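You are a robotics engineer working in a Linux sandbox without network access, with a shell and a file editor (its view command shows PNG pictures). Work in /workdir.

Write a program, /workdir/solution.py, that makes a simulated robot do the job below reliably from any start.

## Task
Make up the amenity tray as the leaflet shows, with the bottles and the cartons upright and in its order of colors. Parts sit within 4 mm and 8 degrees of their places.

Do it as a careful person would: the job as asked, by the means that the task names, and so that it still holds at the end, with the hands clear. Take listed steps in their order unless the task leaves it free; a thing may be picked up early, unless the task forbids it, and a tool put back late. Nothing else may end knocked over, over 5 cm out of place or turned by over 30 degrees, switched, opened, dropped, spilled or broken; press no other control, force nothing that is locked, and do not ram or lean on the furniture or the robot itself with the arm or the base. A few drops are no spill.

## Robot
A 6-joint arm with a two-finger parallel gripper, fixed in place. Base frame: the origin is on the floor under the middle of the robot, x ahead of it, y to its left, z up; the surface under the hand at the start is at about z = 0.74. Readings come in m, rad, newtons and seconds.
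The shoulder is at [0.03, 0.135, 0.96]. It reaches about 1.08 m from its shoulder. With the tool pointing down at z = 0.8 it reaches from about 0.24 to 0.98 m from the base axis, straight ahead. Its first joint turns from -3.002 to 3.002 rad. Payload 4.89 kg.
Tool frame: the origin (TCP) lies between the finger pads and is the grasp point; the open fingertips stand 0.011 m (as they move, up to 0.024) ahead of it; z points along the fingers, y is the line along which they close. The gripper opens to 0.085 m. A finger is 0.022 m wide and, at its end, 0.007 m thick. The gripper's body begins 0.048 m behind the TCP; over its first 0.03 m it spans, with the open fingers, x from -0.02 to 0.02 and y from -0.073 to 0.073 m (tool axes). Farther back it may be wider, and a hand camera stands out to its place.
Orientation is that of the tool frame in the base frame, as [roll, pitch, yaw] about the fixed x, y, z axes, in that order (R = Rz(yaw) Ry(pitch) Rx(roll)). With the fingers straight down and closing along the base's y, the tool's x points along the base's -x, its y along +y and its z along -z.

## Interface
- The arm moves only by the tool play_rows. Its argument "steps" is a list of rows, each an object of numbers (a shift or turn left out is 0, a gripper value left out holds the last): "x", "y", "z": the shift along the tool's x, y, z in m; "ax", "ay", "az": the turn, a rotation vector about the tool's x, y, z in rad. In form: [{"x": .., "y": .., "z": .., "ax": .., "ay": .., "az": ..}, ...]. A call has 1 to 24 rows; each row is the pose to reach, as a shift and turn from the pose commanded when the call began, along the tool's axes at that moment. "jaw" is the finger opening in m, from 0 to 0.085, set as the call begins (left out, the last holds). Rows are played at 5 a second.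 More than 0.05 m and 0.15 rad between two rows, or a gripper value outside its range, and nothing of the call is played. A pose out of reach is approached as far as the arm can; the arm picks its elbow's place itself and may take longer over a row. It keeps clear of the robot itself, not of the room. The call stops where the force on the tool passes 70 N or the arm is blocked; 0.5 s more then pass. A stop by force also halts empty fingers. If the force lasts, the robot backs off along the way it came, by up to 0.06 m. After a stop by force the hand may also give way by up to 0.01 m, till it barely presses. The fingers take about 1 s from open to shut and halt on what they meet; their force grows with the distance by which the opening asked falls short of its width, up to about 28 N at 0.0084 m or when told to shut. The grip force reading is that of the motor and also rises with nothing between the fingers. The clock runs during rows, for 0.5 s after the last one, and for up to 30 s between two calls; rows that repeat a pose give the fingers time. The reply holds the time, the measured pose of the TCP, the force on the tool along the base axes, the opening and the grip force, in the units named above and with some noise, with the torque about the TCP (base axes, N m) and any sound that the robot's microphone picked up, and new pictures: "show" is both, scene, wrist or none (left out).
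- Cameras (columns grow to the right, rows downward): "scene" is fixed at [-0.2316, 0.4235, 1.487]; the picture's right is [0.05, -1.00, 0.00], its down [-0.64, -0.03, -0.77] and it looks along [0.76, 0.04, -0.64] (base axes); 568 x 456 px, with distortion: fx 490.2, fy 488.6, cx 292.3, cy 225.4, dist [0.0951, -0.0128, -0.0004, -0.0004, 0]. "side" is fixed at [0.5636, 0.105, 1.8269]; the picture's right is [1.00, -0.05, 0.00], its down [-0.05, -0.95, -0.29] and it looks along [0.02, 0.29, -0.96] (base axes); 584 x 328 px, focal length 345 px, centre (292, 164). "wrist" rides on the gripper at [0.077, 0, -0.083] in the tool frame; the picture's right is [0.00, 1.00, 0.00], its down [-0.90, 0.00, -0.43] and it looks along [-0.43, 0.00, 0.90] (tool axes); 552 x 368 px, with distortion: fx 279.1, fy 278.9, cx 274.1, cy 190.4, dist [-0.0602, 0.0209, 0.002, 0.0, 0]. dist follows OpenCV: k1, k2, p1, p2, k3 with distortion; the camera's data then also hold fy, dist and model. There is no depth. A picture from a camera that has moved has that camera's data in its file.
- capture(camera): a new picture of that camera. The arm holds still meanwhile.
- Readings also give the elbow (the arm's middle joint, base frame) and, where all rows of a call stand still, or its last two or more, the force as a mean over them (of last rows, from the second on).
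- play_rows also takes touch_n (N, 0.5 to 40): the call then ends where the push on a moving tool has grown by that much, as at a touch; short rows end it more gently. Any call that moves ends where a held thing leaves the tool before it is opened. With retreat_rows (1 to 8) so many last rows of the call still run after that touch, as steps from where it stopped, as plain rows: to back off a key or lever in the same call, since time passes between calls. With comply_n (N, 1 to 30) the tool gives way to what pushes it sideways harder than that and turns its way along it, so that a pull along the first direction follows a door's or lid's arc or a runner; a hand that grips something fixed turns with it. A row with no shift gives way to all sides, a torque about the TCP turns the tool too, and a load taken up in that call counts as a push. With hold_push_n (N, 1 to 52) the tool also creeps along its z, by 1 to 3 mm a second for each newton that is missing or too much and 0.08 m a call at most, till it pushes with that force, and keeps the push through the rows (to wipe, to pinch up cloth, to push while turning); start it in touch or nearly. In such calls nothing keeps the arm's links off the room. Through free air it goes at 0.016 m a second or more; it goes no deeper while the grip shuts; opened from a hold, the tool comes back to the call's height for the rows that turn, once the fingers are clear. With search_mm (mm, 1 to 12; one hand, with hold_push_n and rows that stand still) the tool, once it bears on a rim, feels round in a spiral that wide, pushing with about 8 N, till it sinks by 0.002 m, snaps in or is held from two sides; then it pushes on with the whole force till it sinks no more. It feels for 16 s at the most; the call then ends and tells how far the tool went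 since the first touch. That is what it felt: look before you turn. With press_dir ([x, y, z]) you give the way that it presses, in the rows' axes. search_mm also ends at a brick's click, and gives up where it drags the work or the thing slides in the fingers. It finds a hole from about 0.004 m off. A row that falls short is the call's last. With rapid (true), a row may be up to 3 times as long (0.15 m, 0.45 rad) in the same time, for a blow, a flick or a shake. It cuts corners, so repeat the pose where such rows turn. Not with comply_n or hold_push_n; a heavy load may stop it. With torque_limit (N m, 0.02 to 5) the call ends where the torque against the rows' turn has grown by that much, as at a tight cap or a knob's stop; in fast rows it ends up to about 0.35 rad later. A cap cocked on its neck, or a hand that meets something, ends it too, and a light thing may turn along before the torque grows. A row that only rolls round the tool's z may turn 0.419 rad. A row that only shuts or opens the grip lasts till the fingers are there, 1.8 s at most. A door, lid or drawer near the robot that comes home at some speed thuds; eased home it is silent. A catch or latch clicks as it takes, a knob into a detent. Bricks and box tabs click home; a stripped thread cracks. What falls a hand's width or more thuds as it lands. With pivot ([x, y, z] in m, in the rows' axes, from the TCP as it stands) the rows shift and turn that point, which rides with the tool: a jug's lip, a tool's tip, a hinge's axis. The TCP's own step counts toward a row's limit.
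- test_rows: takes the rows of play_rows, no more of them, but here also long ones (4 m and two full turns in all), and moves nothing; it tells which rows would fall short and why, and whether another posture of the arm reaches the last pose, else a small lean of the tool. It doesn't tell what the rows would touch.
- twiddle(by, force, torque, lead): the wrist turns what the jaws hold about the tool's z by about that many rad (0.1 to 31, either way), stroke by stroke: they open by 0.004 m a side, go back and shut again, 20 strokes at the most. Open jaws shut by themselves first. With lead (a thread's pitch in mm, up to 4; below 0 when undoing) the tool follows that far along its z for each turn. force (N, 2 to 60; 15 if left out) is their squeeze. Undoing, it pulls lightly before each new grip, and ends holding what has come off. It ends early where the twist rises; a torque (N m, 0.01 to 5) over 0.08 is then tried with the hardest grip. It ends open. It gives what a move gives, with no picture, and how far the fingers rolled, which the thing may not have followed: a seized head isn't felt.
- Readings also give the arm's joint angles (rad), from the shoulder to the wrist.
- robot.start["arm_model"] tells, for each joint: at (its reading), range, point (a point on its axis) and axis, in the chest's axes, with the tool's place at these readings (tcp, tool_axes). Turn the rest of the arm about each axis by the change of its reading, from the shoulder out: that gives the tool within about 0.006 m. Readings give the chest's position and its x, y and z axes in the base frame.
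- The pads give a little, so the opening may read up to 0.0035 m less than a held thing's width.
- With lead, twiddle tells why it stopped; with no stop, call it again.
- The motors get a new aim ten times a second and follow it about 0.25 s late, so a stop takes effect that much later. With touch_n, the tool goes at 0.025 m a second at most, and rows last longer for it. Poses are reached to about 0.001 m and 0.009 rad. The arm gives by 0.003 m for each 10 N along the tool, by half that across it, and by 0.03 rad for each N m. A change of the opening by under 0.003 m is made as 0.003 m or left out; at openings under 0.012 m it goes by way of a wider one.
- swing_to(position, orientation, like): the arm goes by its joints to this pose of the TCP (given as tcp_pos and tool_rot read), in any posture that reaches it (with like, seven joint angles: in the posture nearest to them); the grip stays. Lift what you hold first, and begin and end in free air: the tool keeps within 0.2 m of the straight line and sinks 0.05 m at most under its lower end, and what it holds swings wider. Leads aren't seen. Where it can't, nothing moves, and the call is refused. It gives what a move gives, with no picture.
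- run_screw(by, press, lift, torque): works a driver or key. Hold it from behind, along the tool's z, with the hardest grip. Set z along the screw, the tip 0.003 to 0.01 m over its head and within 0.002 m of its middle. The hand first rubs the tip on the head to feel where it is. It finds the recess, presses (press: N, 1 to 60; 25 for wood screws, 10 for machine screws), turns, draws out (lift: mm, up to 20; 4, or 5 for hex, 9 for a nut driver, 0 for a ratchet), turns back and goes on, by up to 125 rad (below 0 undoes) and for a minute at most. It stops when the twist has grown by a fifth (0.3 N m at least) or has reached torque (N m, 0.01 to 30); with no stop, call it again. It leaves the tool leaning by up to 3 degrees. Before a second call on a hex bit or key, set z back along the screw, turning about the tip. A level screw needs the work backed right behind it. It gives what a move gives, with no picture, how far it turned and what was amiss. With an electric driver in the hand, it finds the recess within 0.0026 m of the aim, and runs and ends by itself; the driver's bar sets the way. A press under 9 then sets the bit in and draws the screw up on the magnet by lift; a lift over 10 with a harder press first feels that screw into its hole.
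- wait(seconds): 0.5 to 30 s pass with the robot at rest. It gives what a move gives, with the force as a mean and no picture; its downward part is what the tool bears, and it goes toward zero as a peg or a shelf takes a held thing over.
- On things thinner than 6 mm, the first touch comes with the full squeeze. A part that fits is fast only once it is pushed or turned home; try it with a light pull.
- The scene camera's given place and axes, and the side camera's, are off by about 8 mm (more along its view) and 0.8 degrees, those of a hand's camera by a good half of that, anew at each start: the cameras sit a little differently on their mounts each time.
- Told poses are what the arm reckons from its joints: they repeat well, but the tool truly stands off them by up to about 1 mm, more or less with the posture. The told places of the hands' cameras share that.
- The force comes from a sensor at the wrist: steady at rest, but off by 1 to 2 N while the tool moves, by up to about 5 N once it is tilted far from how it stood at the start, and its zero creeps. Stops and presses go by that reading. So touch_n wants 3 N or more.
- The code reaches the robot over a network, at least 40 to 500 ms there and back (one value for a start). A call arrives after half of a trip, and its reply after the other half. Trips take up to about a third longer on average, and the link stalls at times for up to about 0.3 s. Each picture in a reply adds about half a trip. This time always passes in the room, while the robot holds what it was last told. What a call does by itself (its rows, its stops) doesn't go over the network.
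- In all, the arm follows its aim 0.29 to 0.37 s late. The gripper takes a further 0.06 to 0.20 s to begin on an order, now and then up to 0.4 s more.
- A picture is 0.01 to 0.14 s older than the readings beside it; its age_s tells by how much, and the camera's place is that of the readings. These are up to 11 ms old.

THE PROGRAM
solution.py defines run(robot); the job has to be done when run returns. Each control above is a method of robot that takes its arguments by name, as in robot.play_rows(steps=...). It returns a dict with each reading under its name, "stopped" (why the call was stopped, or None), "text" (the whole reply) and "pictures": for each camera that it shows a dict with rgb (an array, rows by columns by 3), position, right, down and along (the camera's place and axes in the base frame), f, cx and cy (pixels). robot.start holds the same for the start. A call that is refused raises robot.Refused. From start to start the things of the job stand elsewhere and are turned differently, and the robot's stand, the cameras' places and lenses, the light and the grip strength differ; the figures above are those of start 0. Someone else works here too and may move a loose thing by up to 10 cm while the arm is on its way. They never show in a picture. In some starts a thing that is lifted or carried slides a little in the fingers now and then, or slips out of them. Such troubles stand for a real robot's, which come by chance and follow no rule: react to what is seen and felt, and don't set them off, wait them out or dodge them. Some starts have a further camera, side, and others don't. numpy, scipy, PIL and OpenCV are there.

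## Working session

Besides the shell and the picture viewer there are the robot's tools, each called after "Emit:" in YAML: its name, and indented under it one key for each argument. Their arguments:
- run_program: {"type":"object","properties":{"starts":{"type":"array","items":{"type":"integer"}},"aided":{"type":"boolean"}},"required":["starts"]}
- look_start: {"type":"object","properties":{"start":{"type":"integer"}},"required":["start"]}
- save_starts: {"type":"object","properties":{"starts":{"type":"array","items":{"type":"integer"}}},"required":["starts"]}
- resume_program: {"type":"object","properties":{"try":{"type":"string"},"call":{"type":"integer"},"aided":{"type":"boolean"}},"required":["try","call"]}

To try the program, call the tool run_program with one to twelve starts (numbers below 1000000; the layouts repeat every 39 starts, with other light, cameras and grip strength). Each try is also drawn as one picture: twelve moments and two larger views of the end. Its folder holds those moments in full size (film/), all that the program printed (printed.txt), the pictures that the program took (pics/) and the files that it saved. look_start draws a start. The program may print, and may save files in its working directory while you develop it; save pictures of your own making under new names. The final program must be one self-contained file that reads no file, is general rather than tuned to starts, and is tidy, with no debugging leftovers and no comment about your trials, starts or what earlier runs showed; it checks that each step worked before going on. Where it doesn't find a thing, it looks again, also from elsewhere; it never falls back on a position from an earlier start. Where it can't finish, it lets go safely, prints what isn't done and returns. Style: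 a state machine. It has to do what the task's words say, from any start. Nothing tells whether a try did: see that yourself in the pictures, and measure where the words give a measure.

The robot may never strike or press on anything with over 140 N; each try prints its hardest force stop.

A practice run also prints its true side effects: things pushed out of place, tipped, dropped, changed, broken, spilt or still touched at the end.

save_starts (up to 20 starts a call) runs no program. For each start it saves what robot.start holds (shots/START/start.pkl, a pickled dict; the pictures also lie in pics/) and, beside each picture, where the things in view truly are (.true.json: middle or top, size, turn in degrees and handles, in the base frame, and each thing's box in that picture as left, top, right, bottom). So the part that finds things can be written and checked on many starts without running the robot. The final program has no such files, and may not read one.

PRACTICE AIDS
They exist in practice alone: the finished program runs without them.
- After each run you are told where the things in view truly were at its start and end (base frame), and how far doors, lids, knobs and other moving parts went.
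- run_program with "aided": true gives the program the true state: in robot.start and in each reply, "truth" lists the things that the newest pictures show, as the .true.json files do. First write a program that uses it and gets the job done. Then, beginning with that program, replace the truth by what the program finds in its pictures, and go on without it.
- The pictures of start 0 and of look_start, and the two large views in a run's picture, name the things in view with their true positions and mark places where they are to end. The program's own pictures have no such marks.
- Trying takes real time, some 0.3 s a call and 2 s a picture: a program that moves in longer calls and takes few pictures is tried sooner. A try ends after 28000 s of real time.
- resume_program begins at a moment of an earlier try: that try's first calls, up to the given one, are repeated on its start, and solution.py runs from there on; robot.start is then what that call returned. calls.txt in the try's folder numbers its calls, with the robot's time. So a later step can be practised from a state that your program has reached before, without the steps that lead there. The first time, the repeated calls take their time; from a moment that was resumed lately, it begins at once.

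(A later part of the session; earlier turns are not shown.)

Emit:
run_program:
  starts: [4,7,11,17,24,26,30,31,33,34,35,38]
  aided: true

```text
start 4: the program ran to its end; ended at 80 s after 47 calls; force stops 0; side effects: none; picture: runs/007_start4/film.png
truly, at the start (base frame, m): bamboo bottle stand middle [0.227, 0.822, 0.766], turned 167.0 degrees; guest shampoo bottle middle [0.276, 0.629, 0.794], turned -45.0 degrees; guest conditioner bottle middle [0.227, 0.665, 0.794], turned -95.0 degrees; guest body wash bottle middle [0.167, 0.738, 0.794], turned -29.0 degrees; guest lotion bottle middle [0.309, 0.701, 0.794], turned 158.0 degrees; soap saucer middle [0.101, 0.588, 0.755], turned 160.0 degrees; wrapped soap middle [0.208, 0.552, 0.761], turned 8.0 degrees; frosted rinsing glass middle [0.742, 0.393, 0.79], turned -76.0 degrees; glass cover middle [0.633, 0.329, 0.756], turned -45.0 degrees; frosted rinsing glass middle [0.814, 0.311, 0.79], turned -26.0 degrees; glass cover middle [0.701, 0.28, 0.756], turned -118.0 degrees; dental kit carton middle [0.645, 0.135, 0.783], turned -44.0 degrees; shower cap carton middle [0.583, 0.222, 0.783], turned 116.0 degrees; cotton pad carton middle [0.549, 0.181, 0.783], turned -157.0 degrees; amenity tray middle [0.445, 0.467, 0.762], turned -45.0 degrees; amenity board middle [0.463, 0.485, 0.745], turned -45.0 degrees
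truly, at the end (base frame, m): bamboo bottle stand middle [0.227, 0.822, 0.766], turned 167.0 degrees; guest shampoo bottle middle [0.276, 0.629, 0.794], turned -45.0 degrees; guest conditioner bottle middle [0.227, 0.665, 0.794], turned -95.0 degrees; guest body wash bottle middle [0.167, 0.738, 0.794], turned -29.0 degrees; guest lotion bottle middle [0.309, 0.701, 0.794], turned 158.0 degrees; soap saucer middle [0.101, 0.588, 0.755], turned 160.0 degrees; wrapped soap middle [0.208, 0.552, 0.761], turned 8.0 degrees; frosted rinsing glass middle [0.742, 0.393, 0.79], turned -76.0 degrees; glass cover middle [0.633, 0.329, 0.756], turned -45.0 degrees; frosted rinsing glass middle [0.814, 0.311, 0.79], turned -26.0 degrees; glass cover middle [0.701, 0.28, 0.756], turned -118.0 degrees; dental kit carton middle [0.645, 0.135, 0.783], turned -44.0 degrees; shower cap carton middle [0.583, 0.222, 0.783], turned 116.0 degrees; cotton pad carton middle [0.549, 0.181, 0.783], turned -157.0 degrees
0.8

start 7: the program ran to its end; ended at 81 s after 47 calls; force stops 0; side effects: none; picture: runs/007_start7/film.png
truly, at the start (base frame, m): bamboo bottle stand middle [0.401, 0.771, 0.766], turned 42.0 degrees; guest shampoo bottle middle [0.416, 0.694, 0.794], turned -175.0 degrees; guest conditioner bottle middle [0.259, 0.694, 0.794], turned -22.0 degrees; guest body wash bottle middle [0.311, 0.655, 0.794], turned 69.0 degrees; guest lotion bottle middle [0.382, 0.644, 0.794], turned -125.0 degrees; soap saucer middle [0.158, 0.595, 0.759], turned -32.0 degrees; wrapped soap middle [0.302, 0.493, 0.761], turned -45.0 degrees; frosted rinsing glass middle [0.791, 0.355, 0.79], turned -143.0 degrees; glass cover middle [0.708, 0.27, 0.756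], turned -100.0 degrees; frosted rinsing glass middle [0.881, 0.262, 0.79], turned -79.0 degrees; glass cover middle [0.764, 0.104, 0.756], turned 66.0 degrees; dental kit carton middle [0.913, 0.14, 0.75], turned -130.0 degrees; shower cap carton middle [0.597, 0.138, 0.783], turned 68.0 degrees; cotton pad carton middle [0.671, 0.142, 0.783], turned -45.0 degrees; amenity tray middle [0.516, 0.396, 0.762], turned -45.0 degrees; amenity board middle [0.534, 0.414, 0.745], turned -45.0 degrees
truly, at the end (base frame, m): bamboo bottle stand middle [0.401, 0.771, 0.766], turned 42.0 degrees; guest shampoo bottle middle [0.416, 0.694, 0.794], turned -175.0 degrees; guest conditioner bottle middle [0.259, 0.694, 0.794], turned -22.0 degrees; guest body wash bottle middle [0.311, 0.655, 0.794], turned 69.0 degrees; guest lotion bottle middle [0.382, 0.644, 0.794], turned -125.0 degrees; soap saucer middle [0.158, 0.595, 0.759], turned -32.0 degrees; wrapped soap middle [0.302, 0.493, 0.761], turned -45.0 degrees; frosted rinsing glass middle [0.791, 0.355, 0.79], turned -143.0 degrees; glass cover middle [0.708, 0.27, 0.756], turned -100.0 degrees; frosted rinsing glass middle [0.881, 0.262, 0.79], turned -79.0 degrees; glass cover middle [0.764, 0.104, 0.756], turned 66.0 degrees; dental kit carton middle [0.913, 0.14, 0.75], turned -130.0 degrees; shower cap carton middle [0.597, 0.138, 0.783], turned 68.0 degrees; cotton pad carton middle [0.671, 0.142, 0.783], turned -45.0 degrees
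0.88

start 11: the program ran to its end; ended at 72 s after 47 calls; force stops 0; side effects: none; picture: runs/007_start11/film.png
truly, at the start (base frame, m): bamboo bottle stand middle [0.344, 0.914, 0.766], turned -21.0 degrees; guest shampoo bottle middle [0.32, 0.718, 0.794], turned 5.0 degrees; guest conditioner bottle middle [0.278, 0.855, 0.794], turned 23.0 degrees; guest body wash bottle middle [0.231, 0.817, 0.794], turned 114.0 degrees; guest lotion bottle middle [0.396, 0.75, 0.794], turned -45.0 degrees; soap saucer middle [0.146, 0.724, 0.759], turned -47.0 degrees; wrapped soap middle [0.281, 0.62, 0.761], turned -151.0 degrees; frosted rinsing glass middle [0.781, 0.458, 0.79], turned 143.0 degrees; glass cover middle [0.722, 0.394, 0.756], turned 75.0 degrees; frosted rinsing glass middle [0.868, 0.369, 0.79], turned 18.0 degrees; glass cover middle [0.758, 0.294, 0.756], turned 166.0 degrees; dental kit carton middle [0.735, 0.206, 0.783], turned 172.0 degrees; shower cap carton middle [0.642, 0.267, 0.783], turned -4.0 degrees; cotton pad carton middle [0.58, 0.297, 0.783], turned 113.0 degrees; amenity tray middle [0.516, 0.537, 0.762], turned -45.0 degrees; amenity board middle [0.534, 0.555, 0.745], turned -45.0 degrees
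truly, at the end (base frame, m): bamboo bottle stand middle [0.344, 0.914, 0.766], turned -21.0 degrees; guest shampoo bottle middle [0.32, 0.718, 0.794], turned 5.0 degrees; guest conditioner bottle middle [0.278, 0.855, 0.794], turned 23.0 degrees; guest body wash bottle middle [0.231, 0.817, 0.794], turned 114.0 degrees; guest lotion bottle middle [0.396, 0.75, 0.794], turned -45.0 degrees; soap saucer middle [0.146, 0.724, 0.759], turned -47.0 degrees; wrapped soap middle [0.281, 0.62, 0.761], turned -151.0 degrees; frosted rinsing glass middle [0.781, 0.458, 0.79], turned 143.0 degrees; glass cover middle [0.722, 0.394, 0.756], turned 75.0 degrees; frosted rinsing glass middle [0.868, 0.369, 0.79], turned 18.0 degrees; glass cover middle [0.758, 0.294, 0.756], turned 166.0 degrees; dental kit carton middle [0.735, 0.206, 0.783], turned 172.0 degrees; shower cap carton middle [0.642, 0.267, 0.783], turned -4.0 degrees; cotton pad carton middle [0.58, 0.297, 0.783], turned 113.0 degrees
0.84

start 17: the program ran to its end; ended at 70 s after 47 calls; force stops 0; side effects: none; picture: runs/007_start17/film.png
truly, at the start (base frame, m): bamboo bottle stand middle [0.478, 0.698, 0.766], turned -45.0 degrees; guest shampoo bottle middle [0.351, 0.568, 0.794], turned 172.0 degrees; guest conditioner bottle middle [0.303, 0.624, 0.794], turned -82.0 degrees; guest body wash bottle middle [0.351, 0.718, 0.794], turned 180.0 degrees; guest lotion bottle middle [0.416, 0.632, 0.794], turned 18.0 degrees; soap saucer middle [0.27, 0.478, 0.755], turned 24.0 degrees; wrapped soap middle [0.372, 0.493, 0.761], turned -45.0 degrees; frosted rinsing glass middle [0.835, 0.333, 0.79], turned -78.0 degrees; glass cover middle [0.774, 0.258, 0.756], turned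 -45.0 degrees; frosted rinsing glass middle [0.913, 0.275, 0.79], turned 101.0 degrees; glass cover middle [0.846, 0.138, 0.756], turned -65.0 degrees; dental kit carton middle [0.843, 0.025, 0.75], turned -143.0 degrees; shower cap carton middle [0.697, 0.173, 0.783], turned 112.0 degrees; cotton pad carton middle [0.54, 0.258, 0.783], turned -35.0 degrees; amenity tray middle [0.587, 0.396, 0.762], turned -45.0 degrees; amenity board middle [0.604, 0.414, 0.745], turned -45.0 degrees
truly, at the end (base frame, m): bamboo bottle stand middle [0.478, 0.698, 0.766], turned -45.0 degrees; guest shampoo bottle middle [0.351, 0.568, 0.794], turned 172.0 degrees; guest conditioner bottle middle [0.303, 0.624, 0.794], turned -82.0 degrees; guest body wash bottle middle [0.351, 0.718, 0.794], turned 180.0 degrees; guest lotion bottle middle [0.416, 0.632, 0.794], turned 18.0 degrees; soap saucer middle [0.27, 0.478, 0.755], turned 24.0 degrees; wrapped soap middle [0.372, 0.493, 0.761], turned -45.0 degrees; frosted rinsing glass middle [0.835, 0.333, 0.79], turned -78.0 degrees; glass cover middle [0.774, 0.258, 0.756], turned -45.0 degrees; frosted rinsing glass middle [0.913, 0.275, 0.79], turned 101.0 degrees; glass cover middle [0.846, 0.138, 0.756], turned -65.0 degrees; dental kit carton middle [0.843, 0.025, 0.75], turned -143.0 degrees; shower cap carton middle [0.697, 0.173, 0.783], turned 112.0 degrees; cotton pad carton middle [0.54, 0.258, 0.783], turned -35.0 degrees
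0.89

start 24: the program ran to its end; ended at 84 s after 47 calls; force stops 0; side effects: none; picture: runs/007_start24/film.png
truly, at the start (base frame, m): bamboo bottle stand middle [0.745, 0.42, 0.766], turned -86.0 degrees; guest shampoo bottle middle [0.462, 0.211, 0.794], turned -98.0 degrees; guest conditioner bottle middle [0.593, 0.354, 0.794], turned 2.0 degrees; guest body wash bottle middle [0.594, 0.412, 0.794], turned -40.0 degrees; guest lotion bottle middle [0.735, 0.258, 0.794], turned 47.0 degrees; soap saucer middle [0.447, 0.354, 0.757], turned -180.0 degrees; wrapped soap middle [0.512, 0.235, 0.761], turned -90.0 degrees; frosted rinsing glass middle [0.725, -0.215, 0.79], turned -90.0 degrees; glass cover middle [0.63, -0.215, 0.756], turned -90.0 degrees; frosted rinsing glass middle [0.75, -0.352, 0.79], turned 155.0 degrees; glass cover middle [0.602, -0.3, 0.756], turned 135.0 degrees; dental kit carton middle [0.648, -0.379, 0.783], turned 81.0 degrees; shower cap carton middle [0.479, -0.24, 0.783], turned 35.0 degrees; cotton pad carton middle [0.478, -0.186, 0.783], turned -175.0 degrees; amenity tray middle [0.595, 0.015, 0.762], turned -90.0 degrees; amenity board middle [0.62, 0.015, 0.745], turned -90.0 degrees
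truly, at the end (base frame, m): bamboo bottle stand middle [0.745, 0.42, 0.766], turned -86.0 degrees; guest shampoo bottle middle [0.462, 0.211, 0.794], turned -98.0 degrees; guest conditioner bottle middle [0.593, 0.354, 0.794], turned 2.0 degrees; guest body wash bottle middle [0.594, 0.412, 0.794], turned -40.0 degrees; guest lotion bottle middle [0.735, 0.258, 0.794], turned 47.0 degrees; soap saucer middle [0.447, 0.354, 0.757], turned -180.0 degrees; wrapped soap middle [0.512, 0.235, 0.761], turned -90.0 degrees; frosted rinsing glass middle [0.725, -0.215, 0.79], turned -90.0 degrees; glass cover middle [0.63, -0.215, 0.756], turned -90.0 degrees; frosted rinsing glass middle [0.75, -0.352, 0.79], turned 155.0 degrees; glass cover middle [0.602, -0.3, 0.756], turned 135.0 degrees; dental kit carton middle [0.648, -0.379, 0.783], turned 81.0 degrees; shower cap carton middle [0.479, -0.24, 0.783], turned 35.0 degrees; cotton pad carton middle [0.478, -0.186, 0.783], turned -175.0 degrees
0.87

start 26: the program ran to its end; ended at 76 s after 47 calls; force stops 0; side effects: none; picture: runs/007_start26/film.png
truly, at the start (base frame, m): bamboo bottle stand middle [0.24, 0.872, 0.766], turned -39.0 degrees; guest shampoo bottle middle [0.287, 0.445, 0.794], turned 126.0 degrees; guest conditioner bottle middle [0.253, 0.768, 0.794], turned -27.0 degrees; guest body wash bottle middle [0.151, 0.779, 0.794], turned 124.0 degrees; guest lotion bottle middle [0.29, 0.714, 0.794], turned -45.0 degrees; soap saucer middle [0.071, 0.704, 0.759], turned 178.0 degrees; wrapped soap middle [0.243, 0.639, 0.761], turned -176.0 degrees; frosted rinsing glass middle [0.699, 0.412, 0.79], turned 97.0 degrees; glass cover middle [0.509, 0.225, 0.756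], turned 140.0 degrees; frosted rinsing glass middle [0.77, 0.334, 0.79], turned -59.0 degrees; glass cover middle [0.735, 0.244, 0.754], turned -149.0 degrees; dental kit carton middle [0.694, 0.306, 0.783], turned -170.0 degrees; shower cap carton middle [0.467, 0.277, 0.783], turned -140.0 degrees; cotton pad carton middle [0.606, 0.293, 0.783], turned -134.0 degrees; amenity tray middle [0.41, 0.502, 0.762], turned -45.0 degrees; amenity board middle [0.428, 0.52, 0.745], turned -45.0 degrees
truly, at the end (base frame, m): bamboo bottle stand middle [0.24, 0.872, 0.766], turned -39.0 degrees; guest shampoo bottle middle [0.287, 0.445, 0.794], turned 126.0 degrees; guest conditioner bottle middle [0.253, 0.768, 0.794], turned -27.0 degrees; guest body wash bottle middle [0.151, 0.779, 0.794], turned 124.0 degrees; guest lotion bottle middle [0.29, 0.714, 0.794], turned -45.0 degrees; soap saucer middle [0.071, 0.704, 0.759], turned 178.0 degrees; wrapped soap middle [0.243, 0.639, 0.761], turned -176.0 degrees; frosted rinsing glass middle [0.699, 0.412, 0.79], turned 97.0 degrees; glass cover middle [0.509, 0.225, 0.756], turned 140.0 degrees; frosted rinsing glass middle [0.77, 0.334, 0.79], turned -59.0 degrees; glass cover middle [0.735, 0.244, 0.754], turned -149.0 degrees; dental kit carton middle [0.694, 0.306, 0.783], turned -170.0 degrees; shower cap carton middle [0.467, 0.277, 0.783], turned -140.0 degrees; cotton pad carton middle [0.606, 0.293, 0.783], turned -134.0 degrees
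0.88

start 30: the program ran to its end; ended at 75 s after 47 calls; force stops 0; side effects: none; picture: runs/007_start30/film.png
truly, at the start (base frame, m): bamboo bottle stand middle [0.744, 0.293, 0.766], turned 92.0 degrees; guest shampoo bottle middle [0.59, 0.2, 0.794], turned -90.0 degrees; guest conditioner bottle middle [0.66, 0.305, 0.794], turned -90.0 degrees; guest body wash bottle middle [0.627, 0.356, 0.794], turned 71.0 degrees; guest lotion bottle middle [0.636, 0.254, 0.794], turned -63.0 degrees; soap saucer middle [0.544, 0.327, 0.759], turned -100.0 degrees; wrapped soap middle [0.47, 0.21, 0.761], turned 0.0 degrees; frosted rinsing glass middle [0.718, -0.286, 0.79], turned -39.0 degrees; glass cover middle [0.63, -0.265, 0.756], turned -90.0 degrees; frosted rinsing glass middle [0.762, -0.417, 0.79], turned 107.0 degrees; glass cover middle [0.624, -0.394, 0.756], turned -136.0 degrees; dental kit carton middle [0.544, -0.428, 0.783], turned 104.0 degrees; shower cap carton middle [0.553, -0.317, 0.783], turned -148.0 degrees; cotton pad carton middle [0.467, -0.259, 0.783], turned -37.0 degrees; amenity tray middle [0.595, -0.035, 0.762], turned -90.0 degrees; amenity board middle [0.62, -0.035, 0.745], turned -90.0 degrees
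truly, at the end (base frame, m): bamboo bottle stand middle [0.744, 0.293, 0.766], turned 92.0 degrees; guest shampoo bottle middle [0.59, 0.2, 0.794], turned -90.0 degrees; guest conditioner bottle middle [0.66, 0.305, 0.794], turned -90.0 degrees; guest body wash bottle middle [0.627, 0.356, 0.794], turned 71.0 degrees; guest lotion bottle middle [0.636, 0.254, 0.794], turned -63.0 degrees; soap saucer middle [0.544, 0.327, 0.759], turned -100.0 degrees; wrapped soap middle [0.47, 0.21, 0.761], turned 0.0 degrees; frosted rinsing glass middle [0.718, -0.286, 0.79], turned -39.0 degrees; glass cover middle [0.63, -0.265, 0.756], turned -90.0 degrees; frosted rinsing glass middle [0.762, -0.417, 0.79], turned 107.0 degrees; glass cover middle [0.624, -0.394, 0.756], turned -136.0 degrees; dental kit carton middle [0.544, -0.428, 0.783], turned 104.0 degrees; shower cap carton middle [0.553, -0.317, 0.783], turned -148.0 degrees; cotton pad carton middle [0.467, -0.259, 0.783], turned -37.0 degrees
0.74

start 31: the program ran to its end; ended at 75 s after 47 calls; force stops 0; side effects: none; picture: runs/007_start31/film.png
truly, at the start (base frame, m): bamboo bottle stand middle [0.75, 0.347, 0.766], turned -117.0 degrees; guest shampoo bottle middle [0.468, 0.091, 0.794], turned -179.0 degrees; guest conditioner bottle middle [0.66, 0.355, 0.794], turned -90.0 degrees; guest body wash bottle middle [0.588, 0.474, 0.756], turned -178.0 degrees; guest lotion bottle middle [0.51, 0.24, 0.794], turned 114.0 degrees; soap saucer middle [0.441, 0.407, 0.755], turned 99.0 degrees; wrapped soap middle [0.598, 0.288, 0.761], turned 172.0 degrees; frosted rinsing glass middle [0.725, -0.215, 0.79], turned -90.0 degrees; glass cover middle [0.587, -0.235,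 0.756], turned 177.0 degrees; frosted rinsing glass middle [0.757, -0.376, 0.79], turned -7.0 degrees; glass cover middle [0.548, -0.38, 0.756], turned -121.0 degrees; dental kit carton middle [0.675, -0.373, 0.783], turned -14.0 degrees; shower cap carton middle [0.525, -0.198, 0.783], turned -90.0 degrees; cotton pad carton middle [0.476, -0.207, 0.783], turned -159.0 degrees; amenity tray middle [0.595, 0.015, 0.762], turned -90.0 degrees; amenity board middle [0.62, 0.015, 0.745], turned -90.0 degrees
truly, at the end (base frame, m): bamboo bottle stand middle [0.75, 0.347, 0.766], turned -117.0 degrees; guest shampoo bottle middle [0.468, 0.091, 0.794], turned -179.0 degrees; guest conditioner bottle middle [0.66, 0.355, 0.794], turned -90.0 degrees; guest body wash bottle middle [0.588, 0.474, 0.756], turned -178.0 degrees; guest lotion bottle middle [0.51, 0.24, 0.794], turned 114.0 degrees; soap saucer middle [0.441, 0.407, 0.755], turned 99.0 degrees; wrapped soap middle [0.598, 0.288, 0.761], turned 172.0 degrees; frosted rinsing glass middle [0.725, -0.215, 0.79], turned -90.0 degrees; glass cover middle [0.587, -0.235, 0.756], turned 177.0 degrees; frosted rinsing glass middle [0.757, -0.376, 0.79], turned -7.0 degrees; dental kit carton middle [0.675, -0.373, 0.783], turned -14.0 degrees; shower cap carton middle [0.525, -0.198, 0.783], turned -90.0 degrees; cotton pad carton middle [0.476, -0.207, 0.783], turned -159.0 degrees
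0.81

start 33: the program ran to its end; ended at 79 s after 47 calls; force stops 0; side effects: none; picture: runs/007_start33/film.png
truly, at the start (base frame, m): bamboo bottle stand middle [0.421, 0.761, 0.766], turned -51.0 degrees; guest shampoo bottle middle [0.374, 0.624, 0.794], turned 152.0 degrees; guest conditioner bottle middle [0.316, 0.647, 0.794], turned -154.0 degrees; guest body wash bottle middle [0.262, 0.694, 0.794], turned 149.0 degrees; guest lotion bottle middle [0.412, 0.384, 0.794], turned 179.0 degrees; soap saucer middle [0.223, 0.595, 0.759], turned 115.0 degrees; wrapped soap middle [0.306, 0.534, 0.761], turned 29.0 degrees; frosted rinsing glass middle [0.81, 0.346, 0.79], turned -67.0 degrees; glass cover middle [0.739, 0.293, 0.756], turned -45.0 degrees; frosted rinsing glass middle [0.94, 0.268, 0.79], turned -147.0 degrees; glass cover middle [0.839, 0.182, 0.756], turned -104.0 degrees; dental kit carton middle [0.764, 0.209, 0.783], turned 48.0 degrees; shower cap carton middle [0.651, 0.152, 0.783], turned 66.0 degrees; cotton pad carton middle [0.706, 0.228, 0.783], turned -120.0 degrees; amenity tray middle [0.552, 0.431, 0.762], turned -45.0 degrees; amenity board middle [0.569, 0.449, 0.745], turned -45.0 degrees
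truly, at the end (base frame, m): bamboo bottle stand middle [0.421, 0.761, 0.766], turned -51.0 degrees; guest shampoo bottle middle [0.374, 0.624, 0.794], turned 152.0 degrees; guest conditioner bottle middle [0.316, 0.647, 0.794], turned -154.0 degrees; guest body wash bottle middle [0.262, 0.694, 0.794], turned 149.0 degrees; guest lotion bottle middle [0.412, 0.384, 0.794], turned 179.0 degrees; soap saucer middle [0.223, 0.595, 0.759], turned 115.0 degrees; wrapped soap middle [0.306, 0.534, 0.761], turned 29.0 degrees; frosted rinsing glass middle [0.81, 0.346, 0.79], turned -67.0 degrees; glass cover middle [0.739, 0.293, 0.756], turned -45.0 degrees; frosted rinsing glass middle [0.94, 0.268, 0.79], turned -147.0 degrees; glass cover middle [0.839, 0.182, 0.756], turned -104.0 degrees; dental kit carton middle [0.764, 0.209, 0.783], turned 48.0 degrees; shower cap carton middle [0.651, 0.152, 0.783], turned 66.0 degrees; cotton pad carton middle [0.706, 0.228, 0.783], turned -120.0 degrees
0.87

start 34: the program ran to its end; ended at 81 s after 47 calls; force stops 0; side effects: none; picture: runs/007_start34/film.png
truly, at the start (base frame, m): bamboo bottle stand middle [0.354, 0.967, 0.766], turned 63.0 degrees; guest shampoo bottle middle [0.3, 0.717, 0.794], turned -80.0 degrees; guest conditioner bottle middle [0.31, 0.837, 0.794], turned 127.0 degrees; guest body wash bottle middle [0.222, 0.876, 0.794], turned 48.0 degrees; guest lotion bottle middle [0.411, 0.856, 0.794], turned 94.0 degrees; soap saucer middle [0.135, 0.75, 0.759], turned 82.0 degrees; wrapped soap middle [0.24, 0.663, 0.761], turned 47.0 degrees; frosted rinsing glass middle [0.568, 0.31, 0.79], turned -55.0 degrees; glass cover middle [0.668, 0.435, 0.756], turned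 -45.0 degrees; frosted rinsing glass middle [0.764, 0.384, 0.79], turned -144.0 degrees; glass cover middle [0.823, 0.334, 0.754], turned 135.0 degrees; dental kit carton middle [0.75, 0.206, 0.75], turned 17.0 degrees; shower cap carton middle [0.602, 0.389, 0.783], turned 130.0 degrees; cotton pad carton middle [0.648, 0.333, 0.783], turned 71.0 degrees
truly, at the end (base frame, m): bamboo bottle stand middle [0.354, 0.967, 0.766], turned 63.0 degrees; guest shampoo bottle middle [0.3, 0.717, 0.794], turned -80.0 degrees; guest conditioner bottle middle [0.31, 0.837, 0.794], turned 127.0 degrees; guest body wash bottle middle [0.222, 0.876, 0.794], turned 48.0 degrees; guest lotion bottle middle [0.411, 0.856, 0.794], turned 94.0 degrees; soap saucer middle [0.135, 0.75, 0.759], turned 82.0 degrees; wrapped soap middle [0.24, 0.663, 0.761], turned 47.0 degrees; frosted rinsing glass middle [0.568, 0.31, 0.79], turned -55.0 degrees; glass cover middle [0.668, 0.435, 0.756], turned -45.0 degrees; frosted rinsing glass middle [0.764, 0.384, 0.79], turned -144.0 degrees; glass cover middle [0.823, 0.334, 0.754], turned 135.0 degrees; dental kit carton middle [0.75, 0.206, 0.75], turned 17.0 degrees; shower cap carton middle [0.602, 0.389, 0.783], turned 130.0 degrees; cotton pad carton middle [0.648, 0.333, 0.783], turned 71.0 degrees
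0.91

start 35: the program ran to its end; ended at 75 s after 47 calls; force stops 0; side effects: none; picture: runs/007_start35/film.png
truly, at the start (base frame, m): bamboo bottle stand middle [0.358, 0.755, 0.766], turned -59.0 degrees; guest shampoo bottle middle [0.293, 0.595, 0.794], turned 102.0 degrees; guest conditioner bottle middle [0.185, 0.787, 0.756], turned 47.0 degrees; guest body wash bottle middle [0.237, 0.668, 0.794], turned -45.0 degrees; guest lotion bottle middle [0.334, 0.652, 0.794], turned 141.0 degrees; soap saucer middle [0.099, 0.579, 0.755], turned -156.0 degrees; wrapped soap middle [0.267, 0.528, 0.761], turned -45.0 degrees; frosted rinsing glass middle [0.735, 0.361, 0.79], turned -45.0 degrees; glass cover middle [0.659, 0.269, 0.756], turned -51.0 degrees; frosted rinsing glass middle [0.692, 0.102, 0.79], turned -123.0 degrees; glass cover middle [0.812, 0.305, 0.756], turned -92.0 degrees; dental kit carton middle [0.841, 0.155, 0.75], turned -144.0 degrees; shower cap carton middle [0.472, 0.251, 0.783], turned -94.0 degrees; cotton pad carton middle [0.554, 0.192, 0.783], turned 109.0 degrees
truly, at the end (base frame, m): bamboo bottle stand middle [0.358, 0.755, 0.766], turned -59.0 degrees; guest shampoo bottle middle [0.293, 0.595, 0.794], turned 102.0 degrees; guest conditioner bottle middle [0.185, 0.787, 0.756], turned 47.0 degrees; guest body wash bottle middle [0.237, 0.668, 0.794], turned -45.0 degrees; guest lotion bottle middle [0.334, 0.652, 0.794], turned 141.0 degrees; soap saucer middle [0.099, 0.579, 0.755], turned -156.0 degrees; wrapped soap middle [0.267, 0.528, 0.761], turned -45.0 degrees; frosted rinsing glass middle [0.735, 0.361, 0.79], turned -45.0 degrees; glass cover middle [0.659, 0.269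, 0.756], turned -51.0 degrees; frosted rinsing glass middle [0.692, 0.102, 0.79], turned -123.0 degrees; glass cover middle [0.812, 0.305, 0.756], turned -92.0 degrees; dental kit carton middle [0.841, 0.155, 0.75], turned -144.0 degrees; shower cap carton middle [0.472, 0.251, 0.783], turned -94.0 degrees; cotton pad carton middle [0.554, 0.192, 0.783], turned 109.0 degrees
0.86

start 38: the program ran to its end; ended at 83 s after 47 calls; force stops 0; side effects: none; picture: runs/007_start38/film.png
truly, at the start (base frame, m): bamboo bottle stand middle [0.514, 0.804, 0.766], turned -45.0 degrees; guest shampoo bottle middle [0.453, 0.665, 0.794], turned -45.0 degrees; guest conditioner bottle middle [0.362, 0.745, 0.794], turned -39.0 degrees; guest body wash bottle middle [0.416, 0.72, 0.794], turned -72.0 degrees; guest lotion bottle middle [0.502, 0.714, 0.794], turned -45.0 degrees; soap saucer middle [0.276, 0.668, 0.759], turned -12.0 degrees; wrapped soap middle [0.393, 0.619, 0.761], turned 73.0 degrees; frosted rinsing glass middle [0.916, 0.39, 0.79], turned 163.0 degrees; glass cover middle [0.81, 0.364, 0.756], turned -45.0 degrees; frosted rinsing glass middle [0.966, 0.251, 0.785], turned -125.0 degrees; glass cover middle [0.83, 0.247, 0.756], turned 153.0 degrees; dental kit carton middle [0.911, 0.135, 0.762], turned 49.0 degrees; shower cap carton middle [0.741, 0.297, 0.783], turned 165.0 degrees; cotton pad carton middle [0.716, 0.23, 0.783], turned -110.0 degrees
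truly, at the end (base frame, m): bamboo bottle stand middle [0.514, 0.804, 0.766], turned -45.0 degrees; guest shampoo bottle middle [0.453, 0.665, 0.794], turned -45.0 degrees; guest conditioner bottle middle [0.362, 0.745, 0.794], turned -39.0 degrees; guest body wash bottle middle [0.416, 0.72, 0.794], turned -72.0 degrees; guest lotion bottle middle [0.502, 0.714, 0.794], turned -45.0 degrees; soap saucer middle [0.276, 0.668, 0.759], turned -12.0 degrees; wrapped soap middle [0.393, 0.619, 0.761], turned 73.0 degrees; frosted rinsing glass middle [0.916, 0.39, 0.79], turned 163.0 degrees; glass cover middle [0.81, 0.364, 0.756], turned -45.0 degrees; frosted rinsing glass middle [0.966, 0.251, 0.785], turned -125.0 degrees; glass cover middle [0.83, 0.247, 0.756], turned 153.0 degrees; dental kit carton middle [0.911, 0.135, 0.762], turned 49.0 degrees; shower cap carton middle [0.741, 0.297, 0.783], turned 165.0 degrees; cotton pad carton middle [0.716, 0.23, 0.783], turned -110.0 degrees
0.86
```

```bash
cd /workdir && ls && wc -l src/*.py && cat src/a_geometry.py src/b_edges.py src/c_kit.py
```

```text
base0.py
cal12.pkl
cal12b.pkl
cal12c.pkl
cal12d.pkl
collect.py
m0.py
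m1.py
m2.py
m3.py
m4.py
m5.py
mont.py
pics
plot.py
runs
shots
solution.py
src
start0
t_tray.py
trays.pkl
tru.py
v
  150 src/a_geometry.py
  100 src/b_edges.py
   75 src/c_kit.py
  135 src/d_view.py
   76 src/e_tray.py
  149 src/g_arm.py
   19 src/h_world.py
  704 total
import itertools

import cv2
import numpy as np
from scipy import ndimage
from scipy.optimize import linear_sum_assignment
from scipy.spatial.transform import Rotation

MM = 0.001
DEG = np.pi / 180
EX, EY, EZ = np.eye(3)


# --------------------------------------------------------------------------------------
# Poses (4 x 4 matrices, single or stacked) and solids
# --------------------------------------------------------------------------------------

def norm(v):
    return np.sqrt(np.einsum("...i,...i->...", v, v))


def dot(a, b):
    return np.einsum("...i,...i->...", a, b)


def unit(v):
    v = np.asarray(v, float)
    return v / np.maximum(norm(v), 1e-12)[..., None]


def wrap(angle):
    return (angle + np.pi) % (2 * np.pi) - np.pi


def pose(place=(0, 0, 0), axes=np.eye(3)):
    place, axes = np.asarray(place, float), np.asarray(axes, float)
    out = np.zeros(np.broadcast_shapes(place.shape[:-1], axes.shape[:-2]) + (4, 4))
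    out[..., :3, :3], out[..., :3, 3], out[..., 3, 3] = axes, place, 1
    return out


def turn(vector):
    vector = np.array(vector, float)
    axes = Rotation.from_rotvec(vector.reshape(-1, 3)).as_matrix()
    return pose(axes=axes.reshape(vector.shape[:-1] + (3, 3)))


def turn_of(T):
    vector = Rotation.from_matrix(np.array(T[..., :3, :3]).reshape(-1, 3, 3)).as_rotvec()
    return vector.reshape(T.shape[:-2] + (3,))


def inverse(T):
    axes = np.swapaxes(T[..., :3, :3], -1, -2)
    return pose(-(axes @ T[..., :3, 3:])[..., 0], axes)


def rotate(T, vectors):
    return vectors @ np.swapaxes(T[..., :3, :3], -1, -2)


def apply(T, points):
    return rotate(T, points) + (T[:3, 3] if T.ndim == 2 else T[..., None, :3, 3])


def shifted(T, shift):
    return pose(shift) @ T


def nudged(T, step):
    """T shifted by step[:3] and turned about its own origin by step[3:], in outer axes."""
    step = np.asarray(step, float)
    return pose(T[..., :3, 3] + step[..., :3], turn(step[..., 3:])[..., :3, :3] @ T[..., :3, :3])


def difference(A, B):
    """The step that nudges B onto A."""
    return np.concatenate([A[..., :3, 3] - B[..., :3, 3], turn_of(A @ inverse(B))], -1)


def swing(a, b):
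    """The smallest rotation vector that takes direction a to direction b."""
    cross = np.cross(a, b)
    return unit(cross) * np.arctan2(norm(cross), dot(a, b))[..., None]


class Solid:
    """A box, or a cylinder along its own z, given by its pose and half sizes."""

    def __init__(self, T, half, is_round=False):
        self.T, self.half, self.is_round = T, np.asarray(half, float), is_round
        self.radius = norm(self.half[1:] if is_round else self.half)

    def at(self, T):
        return Solid(T @ self.T, self.half, self.is_round)

    def local(self, points):
        return (points - self.T[:3, 3]) @ self.T[:3, :3]

    def distance(self, points):
        """Signed distance of the points from the surface."""
        p = np.abs(self.local(points))
        if self.is_round:
            out = np.stack([norm(p[..., :2]), p[..., 2]], -1) - self.half[1:]
        else:
            out = p - self.half
        return norm(np.maximum(out, 0)) + np.minimum(out.max(-1), 0)

    def entry(self, eye, points, grow=0.0):
        """The share of the way from eye to each point at which it enters the solid, or inf."""
        half = self.half + grow
        o = self.local(eye)
        d = self.local(points) - o
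        d = np.where(np.abs(d) < 1e-9, 1e-9, d)
        near, far = (-np.sign(d) * half - o) / d, (np.sign(d) * half - o) / d
        if self.is_round:
            a, b = dot(d[..., :2], d[..., :2]), dot(d[..., :2], o[..., :2])
            square = b * b - a * (dot(o[..., :2], o[..., :2]) - half[0] ** 2)
            root = np.sqrt(np.maximum(square, 0))
            near = np.maximum(near[..., 2], (-b - root) / a)
            far = np.minimum(far[..., 2], (-b + root) / a)
        else:
            near, far = near.max(-1), far.min(-1)
        return np.where((near < far) & (far > 0), near, np.inf)

    def surface(self, spacing):
        """Points all over the surface, its edges included."""
        ticks = [np.linspace(-1, 1, int(np.ceil(2 * h / spacing)) + 1) for h in self.half]
        p = np.stack(np.meshgrid(*ticks), -1).reshape(-1, 3)
        p = p[np.abs(p).max(1) == 1]
        if self.is_round:
            p[:, :2] = unit(p[:, :2]) * np.abs(p[:, :2]).max(1, keepdims=True)
        return apply(self.T, p * self.half)


def box(x, y, z):
    """The box that spans these (low, high) ranges, in mm."""
    span = np.array([x, y, z], float) * MM
    return Solid(pose(span.mean(1)), np.abs(span[:, 1] - span[:, 0]) / 2)


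def cylinder(radius, low, high):
    return Solid(pose(EZ * (low + high) / 2 * MM), np.array([radius, radius, (high - low) / 2]) * MM, True)


def hidden(eye, points, solids, grow=0.0):
    out = np.zeros(len(points), bool)
    for solid in solids:
        out |= solid.entry(eye, points, grow) < 1
    return out


# --------------------------------------------------------------------------------------
# Edge models: the lines that a thing shows in a picture
# --------------------------------------------------------------------------------------

NOWHERE = np.zeros(3)
WARM, BLUISH = unit([1, 1, 0]), unit([0, 0.4, 1])


def edge_rows(points, along, face_a, face_b, rounding=0.0, sharp=True, rise=NOWHERE):
    """Edge samples. `rise` is the color that grows across a printed edge, if that is known."""
    columns = [points * MM, along, face_a, face_b, rise, [rounding * MM, sharp]]
    return np.hstack([np.broadcast_to(c, (len(points), np.shape(c)[-1])) for c in columns])


def between(a, b, count):
    share = np.linspace(0.08, 0.92, count)[:, None]
    return np.array(a) * (1 - share) + np.array(b) * share


def spokes(count):
    angle = (np.arange(count) + 0.5) * 2 * np.pi / count
    return np.stack([np.cos(angle), np.sin(angle), 0 * angle], -1)


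def box_edges(size, counts, rounding=0.0, sharp=True):
    half, axes, rows = np.array(size) / 2 - rounding, np.eye(3), []
    for i, a, b in itertools.product(range(3), (-1, 1), (-1, 1)):
        face_a, face_b = a * axes[i - 1], b * axes[i - 2]
        ends = [(face_a + face_b + end * axes[i]) * half for end in (-1, 1)]
        rows.append(edge_rows(between(*ends, counts[i]), axes[i], face_a, face_b, rounding, sharp))
    return np.vstack(rows)


def rim_edges(radius, z, facing, count, rounding=0.0, sharp=True):
    """Where the wall of a round thing meets its top (facing 1) or its bottom (facing -1)."""
    out = spokes(count)
    points = out * (radius - rounding) + EZ * (z - facing * rounding)
    return edge_rows(points, np.cross(EZ, out), out, facing * EZ, rounding, sharp)


def flank_edges(low, high, count):
    """Both flanks of a round wall between two (radius, z) pairs."""
    return np.vstack([edge_rows(EZ[None] * z, side * EZ, NOWHERE, NOWHERE, radius, False)
                      for radius, z in between(low, high, count) for side in (-1, 1)])


def band_edges(radius, z, count):
    out = spokes(count)
    return edge_rows(out * radius + EZ * z, np.cross(EZ, out), out, out)


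def circle(centre, radius, count):
    """Points on a level circle and the outward direction at each."""
    return spokes(count) * radius + centre, spokes(count)


def rectangle(centre, size, counts):
    """Points on a level rectangle and the outward direction at each."""
    half, points, outward = np.array([*size, 0]) / 2, [], []
    for out, count in zip((EY, EX, -EY, -EX), 2 * list(counts)):
        along = np.cross(EZ, out)
        points.extend(between((out - along) * half, (out + along) * half, count) + centre)
        outward.extend([out] * count)
    return np.array(points), np.array(outward)


def printed_edges(line, rise, facing=1):
    """A closed line on a top or bottom face; the color `rise` grows outwards."""
    points, out = line
    return edge_rows(points, np.cross(facing * EZ, out), facing * EZ, facing * EZ, rise=rise)


def pocket_edges(line, width, depth):
    """The mouth of a pocket with a chamfer of this width and depth."""
    points, out = line
    along, chamfer = np.cross(EZ, out), unit(EZ * width - out * depth)
    return np.vstack([edge_rows(points - EZ * depth, along, chamfer, chamfer, rise=WARM),
                      edge_rows(points + out * width, along, EZ, chamfer, sharp=False, rise=WARM),
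                      edge_rows(points + out * width, along, -out, -out, rise=WARM)])


def outline(edges, eye):
    """Where each edge sample lies as seen from `eye`, the way across it, and whether it shows."""
    core, along, face_a, face_b = (edges[:, i:i + 3] for i in (0, 3, 6, 9))
    rounding, sharp = edges[:, 15], edges[:, 16] > 0
    sight = eye[..., None, :] - core
    square = sight - dot(sight, along)[..., None] * along
    toward, lean = unit(square), np.minimum(rounding / np.maximum(norm(square), 1e-9), 1)
    middle = unit(face_a + face_b)
    flank, signed = norm(middle) < 0.5, norm(edges[:, 12:15]) > 0
    across = np.cross(along, toward)
    across *= np.where((dot(across, middle) < 0) & ~signed, -1, 1)[..., None]
    a, b = dot(toward, face_a) - lean, dot(toward, face_b) - lean
    contour = np.where(flank, lean < 0.7, a * b < 0)
    inner = sharp & (np.minimum(a, b) * norm(square) > 0.2 * norm(sight))
    bulge = across * np.sqrt(1 - lean ** 2)[..., None] + toward * lean[..., None]
    points = core + rounding[:, None] * np.where(contour[..., None], bulge, middle)
    return points, across, contour | inner, contour


# --------------------------------------------------------------------------------------
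# The kit. Sizes are in mm. A part's origin is its middle; the tray's is the middle of its
# underside, with x along it to the right and y towards the leaflet.
# --------------------------------------------------------------------------------------

class Shape:
    """A kind of thing. One can look into it through `mouth`."""

    def __init__(self, size, solids, edges, mouth=()):
        self.half = np.array(size) * MM / 2
        self.solids, self.edges, self.mouth = solids, np.vstack(edges), mouth
        self.is_round = solids[0].is_round


def block(size, edges):
    return Shape(size, [box(*[(-s / 2, s / 2) for s in size])], edges)


HOLES = (-63, -21, 21, 63)
STAND_POCKET, SAUCER_POCKET = (-68, 50), (-100, -44)
GLASS_POCKETS = ((57, 48), (124, 48))
CARTON_POCKETS = ((0, -46), (58, -46), (116, -46))
LINER, POCKET_FLOOR, SAUCER_FLOOR = 20, 6, 13

STAND = block((172, 46, 32), [box_edges((172, 46, 32), (16, 6, 4), 1.0),
                              *[pocket_edges(circle((x, 0, 16), 16.8, 16), 1.0, 1.8) for x in HOLES]])
SAUCER = block((84, 56, 18), [box_edges((84, 56, 18), (12, 9, 3), 1.6),
                              printed_edges(rectangle((0, 0, 9), (68.8, 43), (9, 6)), WARM)])
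SOAP = block((62, 36, 22), [box_edges((62, 36, 22), (12, 8, 4), 4.0, sharp=False),
                            printed_edges(circle((0, 0, 11), 5.5, 10), EY),
                            printed_edges(rectangle((0, 0, 11), (25, 30), (0, 6)), -EY)])
CARTON = block((44, 20, 66), [box_edges((44, 20, 66), (9, 5, 11), 0.4)])
BOTTLE = Shape((32, 32, 89), [cylinder(16, -44.5, 24), cylinder(11, 24, 44.5)],
               [rim_edges(10.8, 44.5, 1, 20, 1.0), flank_edges((10.8, 31), (10.8, 43), 4),
                rim_edges(16, 29.2, 1, 20, 8.3, sharp=False), flank_edges((16, -41), (16, 21), 11),
                band_edges(16, 13.5, 20), band_edges(16, -10.6, 20),
                rim_edges(16, -44.5, -1, 24, 2.5, sharp=False)])
GLASS = Shape((55, 55, 80), [cylinder(27.5, 0, 40), cylinder(26, -40, 0)],
              [printed_edges(circle((0, 0, 40), 27.5, 30), -BLUISH),
               printed_edges(circle((0, 0, 40), 24.7, 30), BLUISH),
               flank_edges((24.8, -40), (27.5, 40), 12), rim_edges(24.8, -40, -1, 28, 0.8)],
              mouth=[cylinder(24, 39, 40)])
COVER = Shape((60, 60, 13), [cylinder(30, -6.5, 6.5)],
              [rim_edges(29.3, 6.6, 1, 28, 0.4), rim_edges(30, -6.5, -1, 28),
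               printed_edges(circle((0, 0, 6.6), 22, 18), BLUISH),
               printed_edges(circle((0, 0, 6.6), 19.9, 18), -BLUISH)])


def tray_shape():
    pockets = [rectangle((*STAND_POCKET, LINER), (173.6, 47.6), (20, 7)),
               rectangle((*SAUCER_POCKET, LINER), (86, 58), (10, 7)),
               *[circle((*at, LINER), 26.25, 26) for at in GLASS_POCKETS],
               *[rectangle((*at, LINER), (45.6, 21.6), (7, 4)) for at in CARTON_POCKETS]]
    outer, out = rectangle((0, 0, 24), (330, 190), (30, 18))
    inner, along = outer - 6 * out, np.cross(EZ, out)
    edges = [edge_rows(outer - (out + EZ) * 1.3, along, EZ, out, 1.3, False),
             edge_rows(inner + (out - EZ) * 1.3, along, EZ, -out, 1.3, False),
             edge_rows(inner - EZ * 4, along, -out, -out, rise=-WARM),
             *[pocket_edges(pocket, 1.4, 2.0) for pocket in pockets]]
    solids = [box((-165, 165), (-95, 95), (0, LINER))]
    for s in (-1, 1):
        solids += [box((159 * s, 165 * s), (-95, 95), (0, 24)), box((-165, 165), (89 * s, 95 * s), (0, 24))]
    return Shape((330, 190, 24), solids, edges)


TRAY = tray_shape()
BOARD_HEIGHT = 0.75
BOARD = box((-400, 400), (-135, 185), (-60, 0))
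DESK = box((-700, 700), (-400, 450), (-400, -10))
WALLS = [box((-900, 900), (450, 900), (-400, 1500)), box((700, 1200), (-900, 900), (-400, 1500)),
         box((-1200, -720), (-300, 900), (-400, 1500))]
LEAFLET_FRAME = pose(np.array([28, 230, -4]) * MM) @ turn(EX * 60 * DEG)
LEAFLET = box((-230, 230), (-10, 305), (-150, 12)).at(LEAFLET_FRAME)
```

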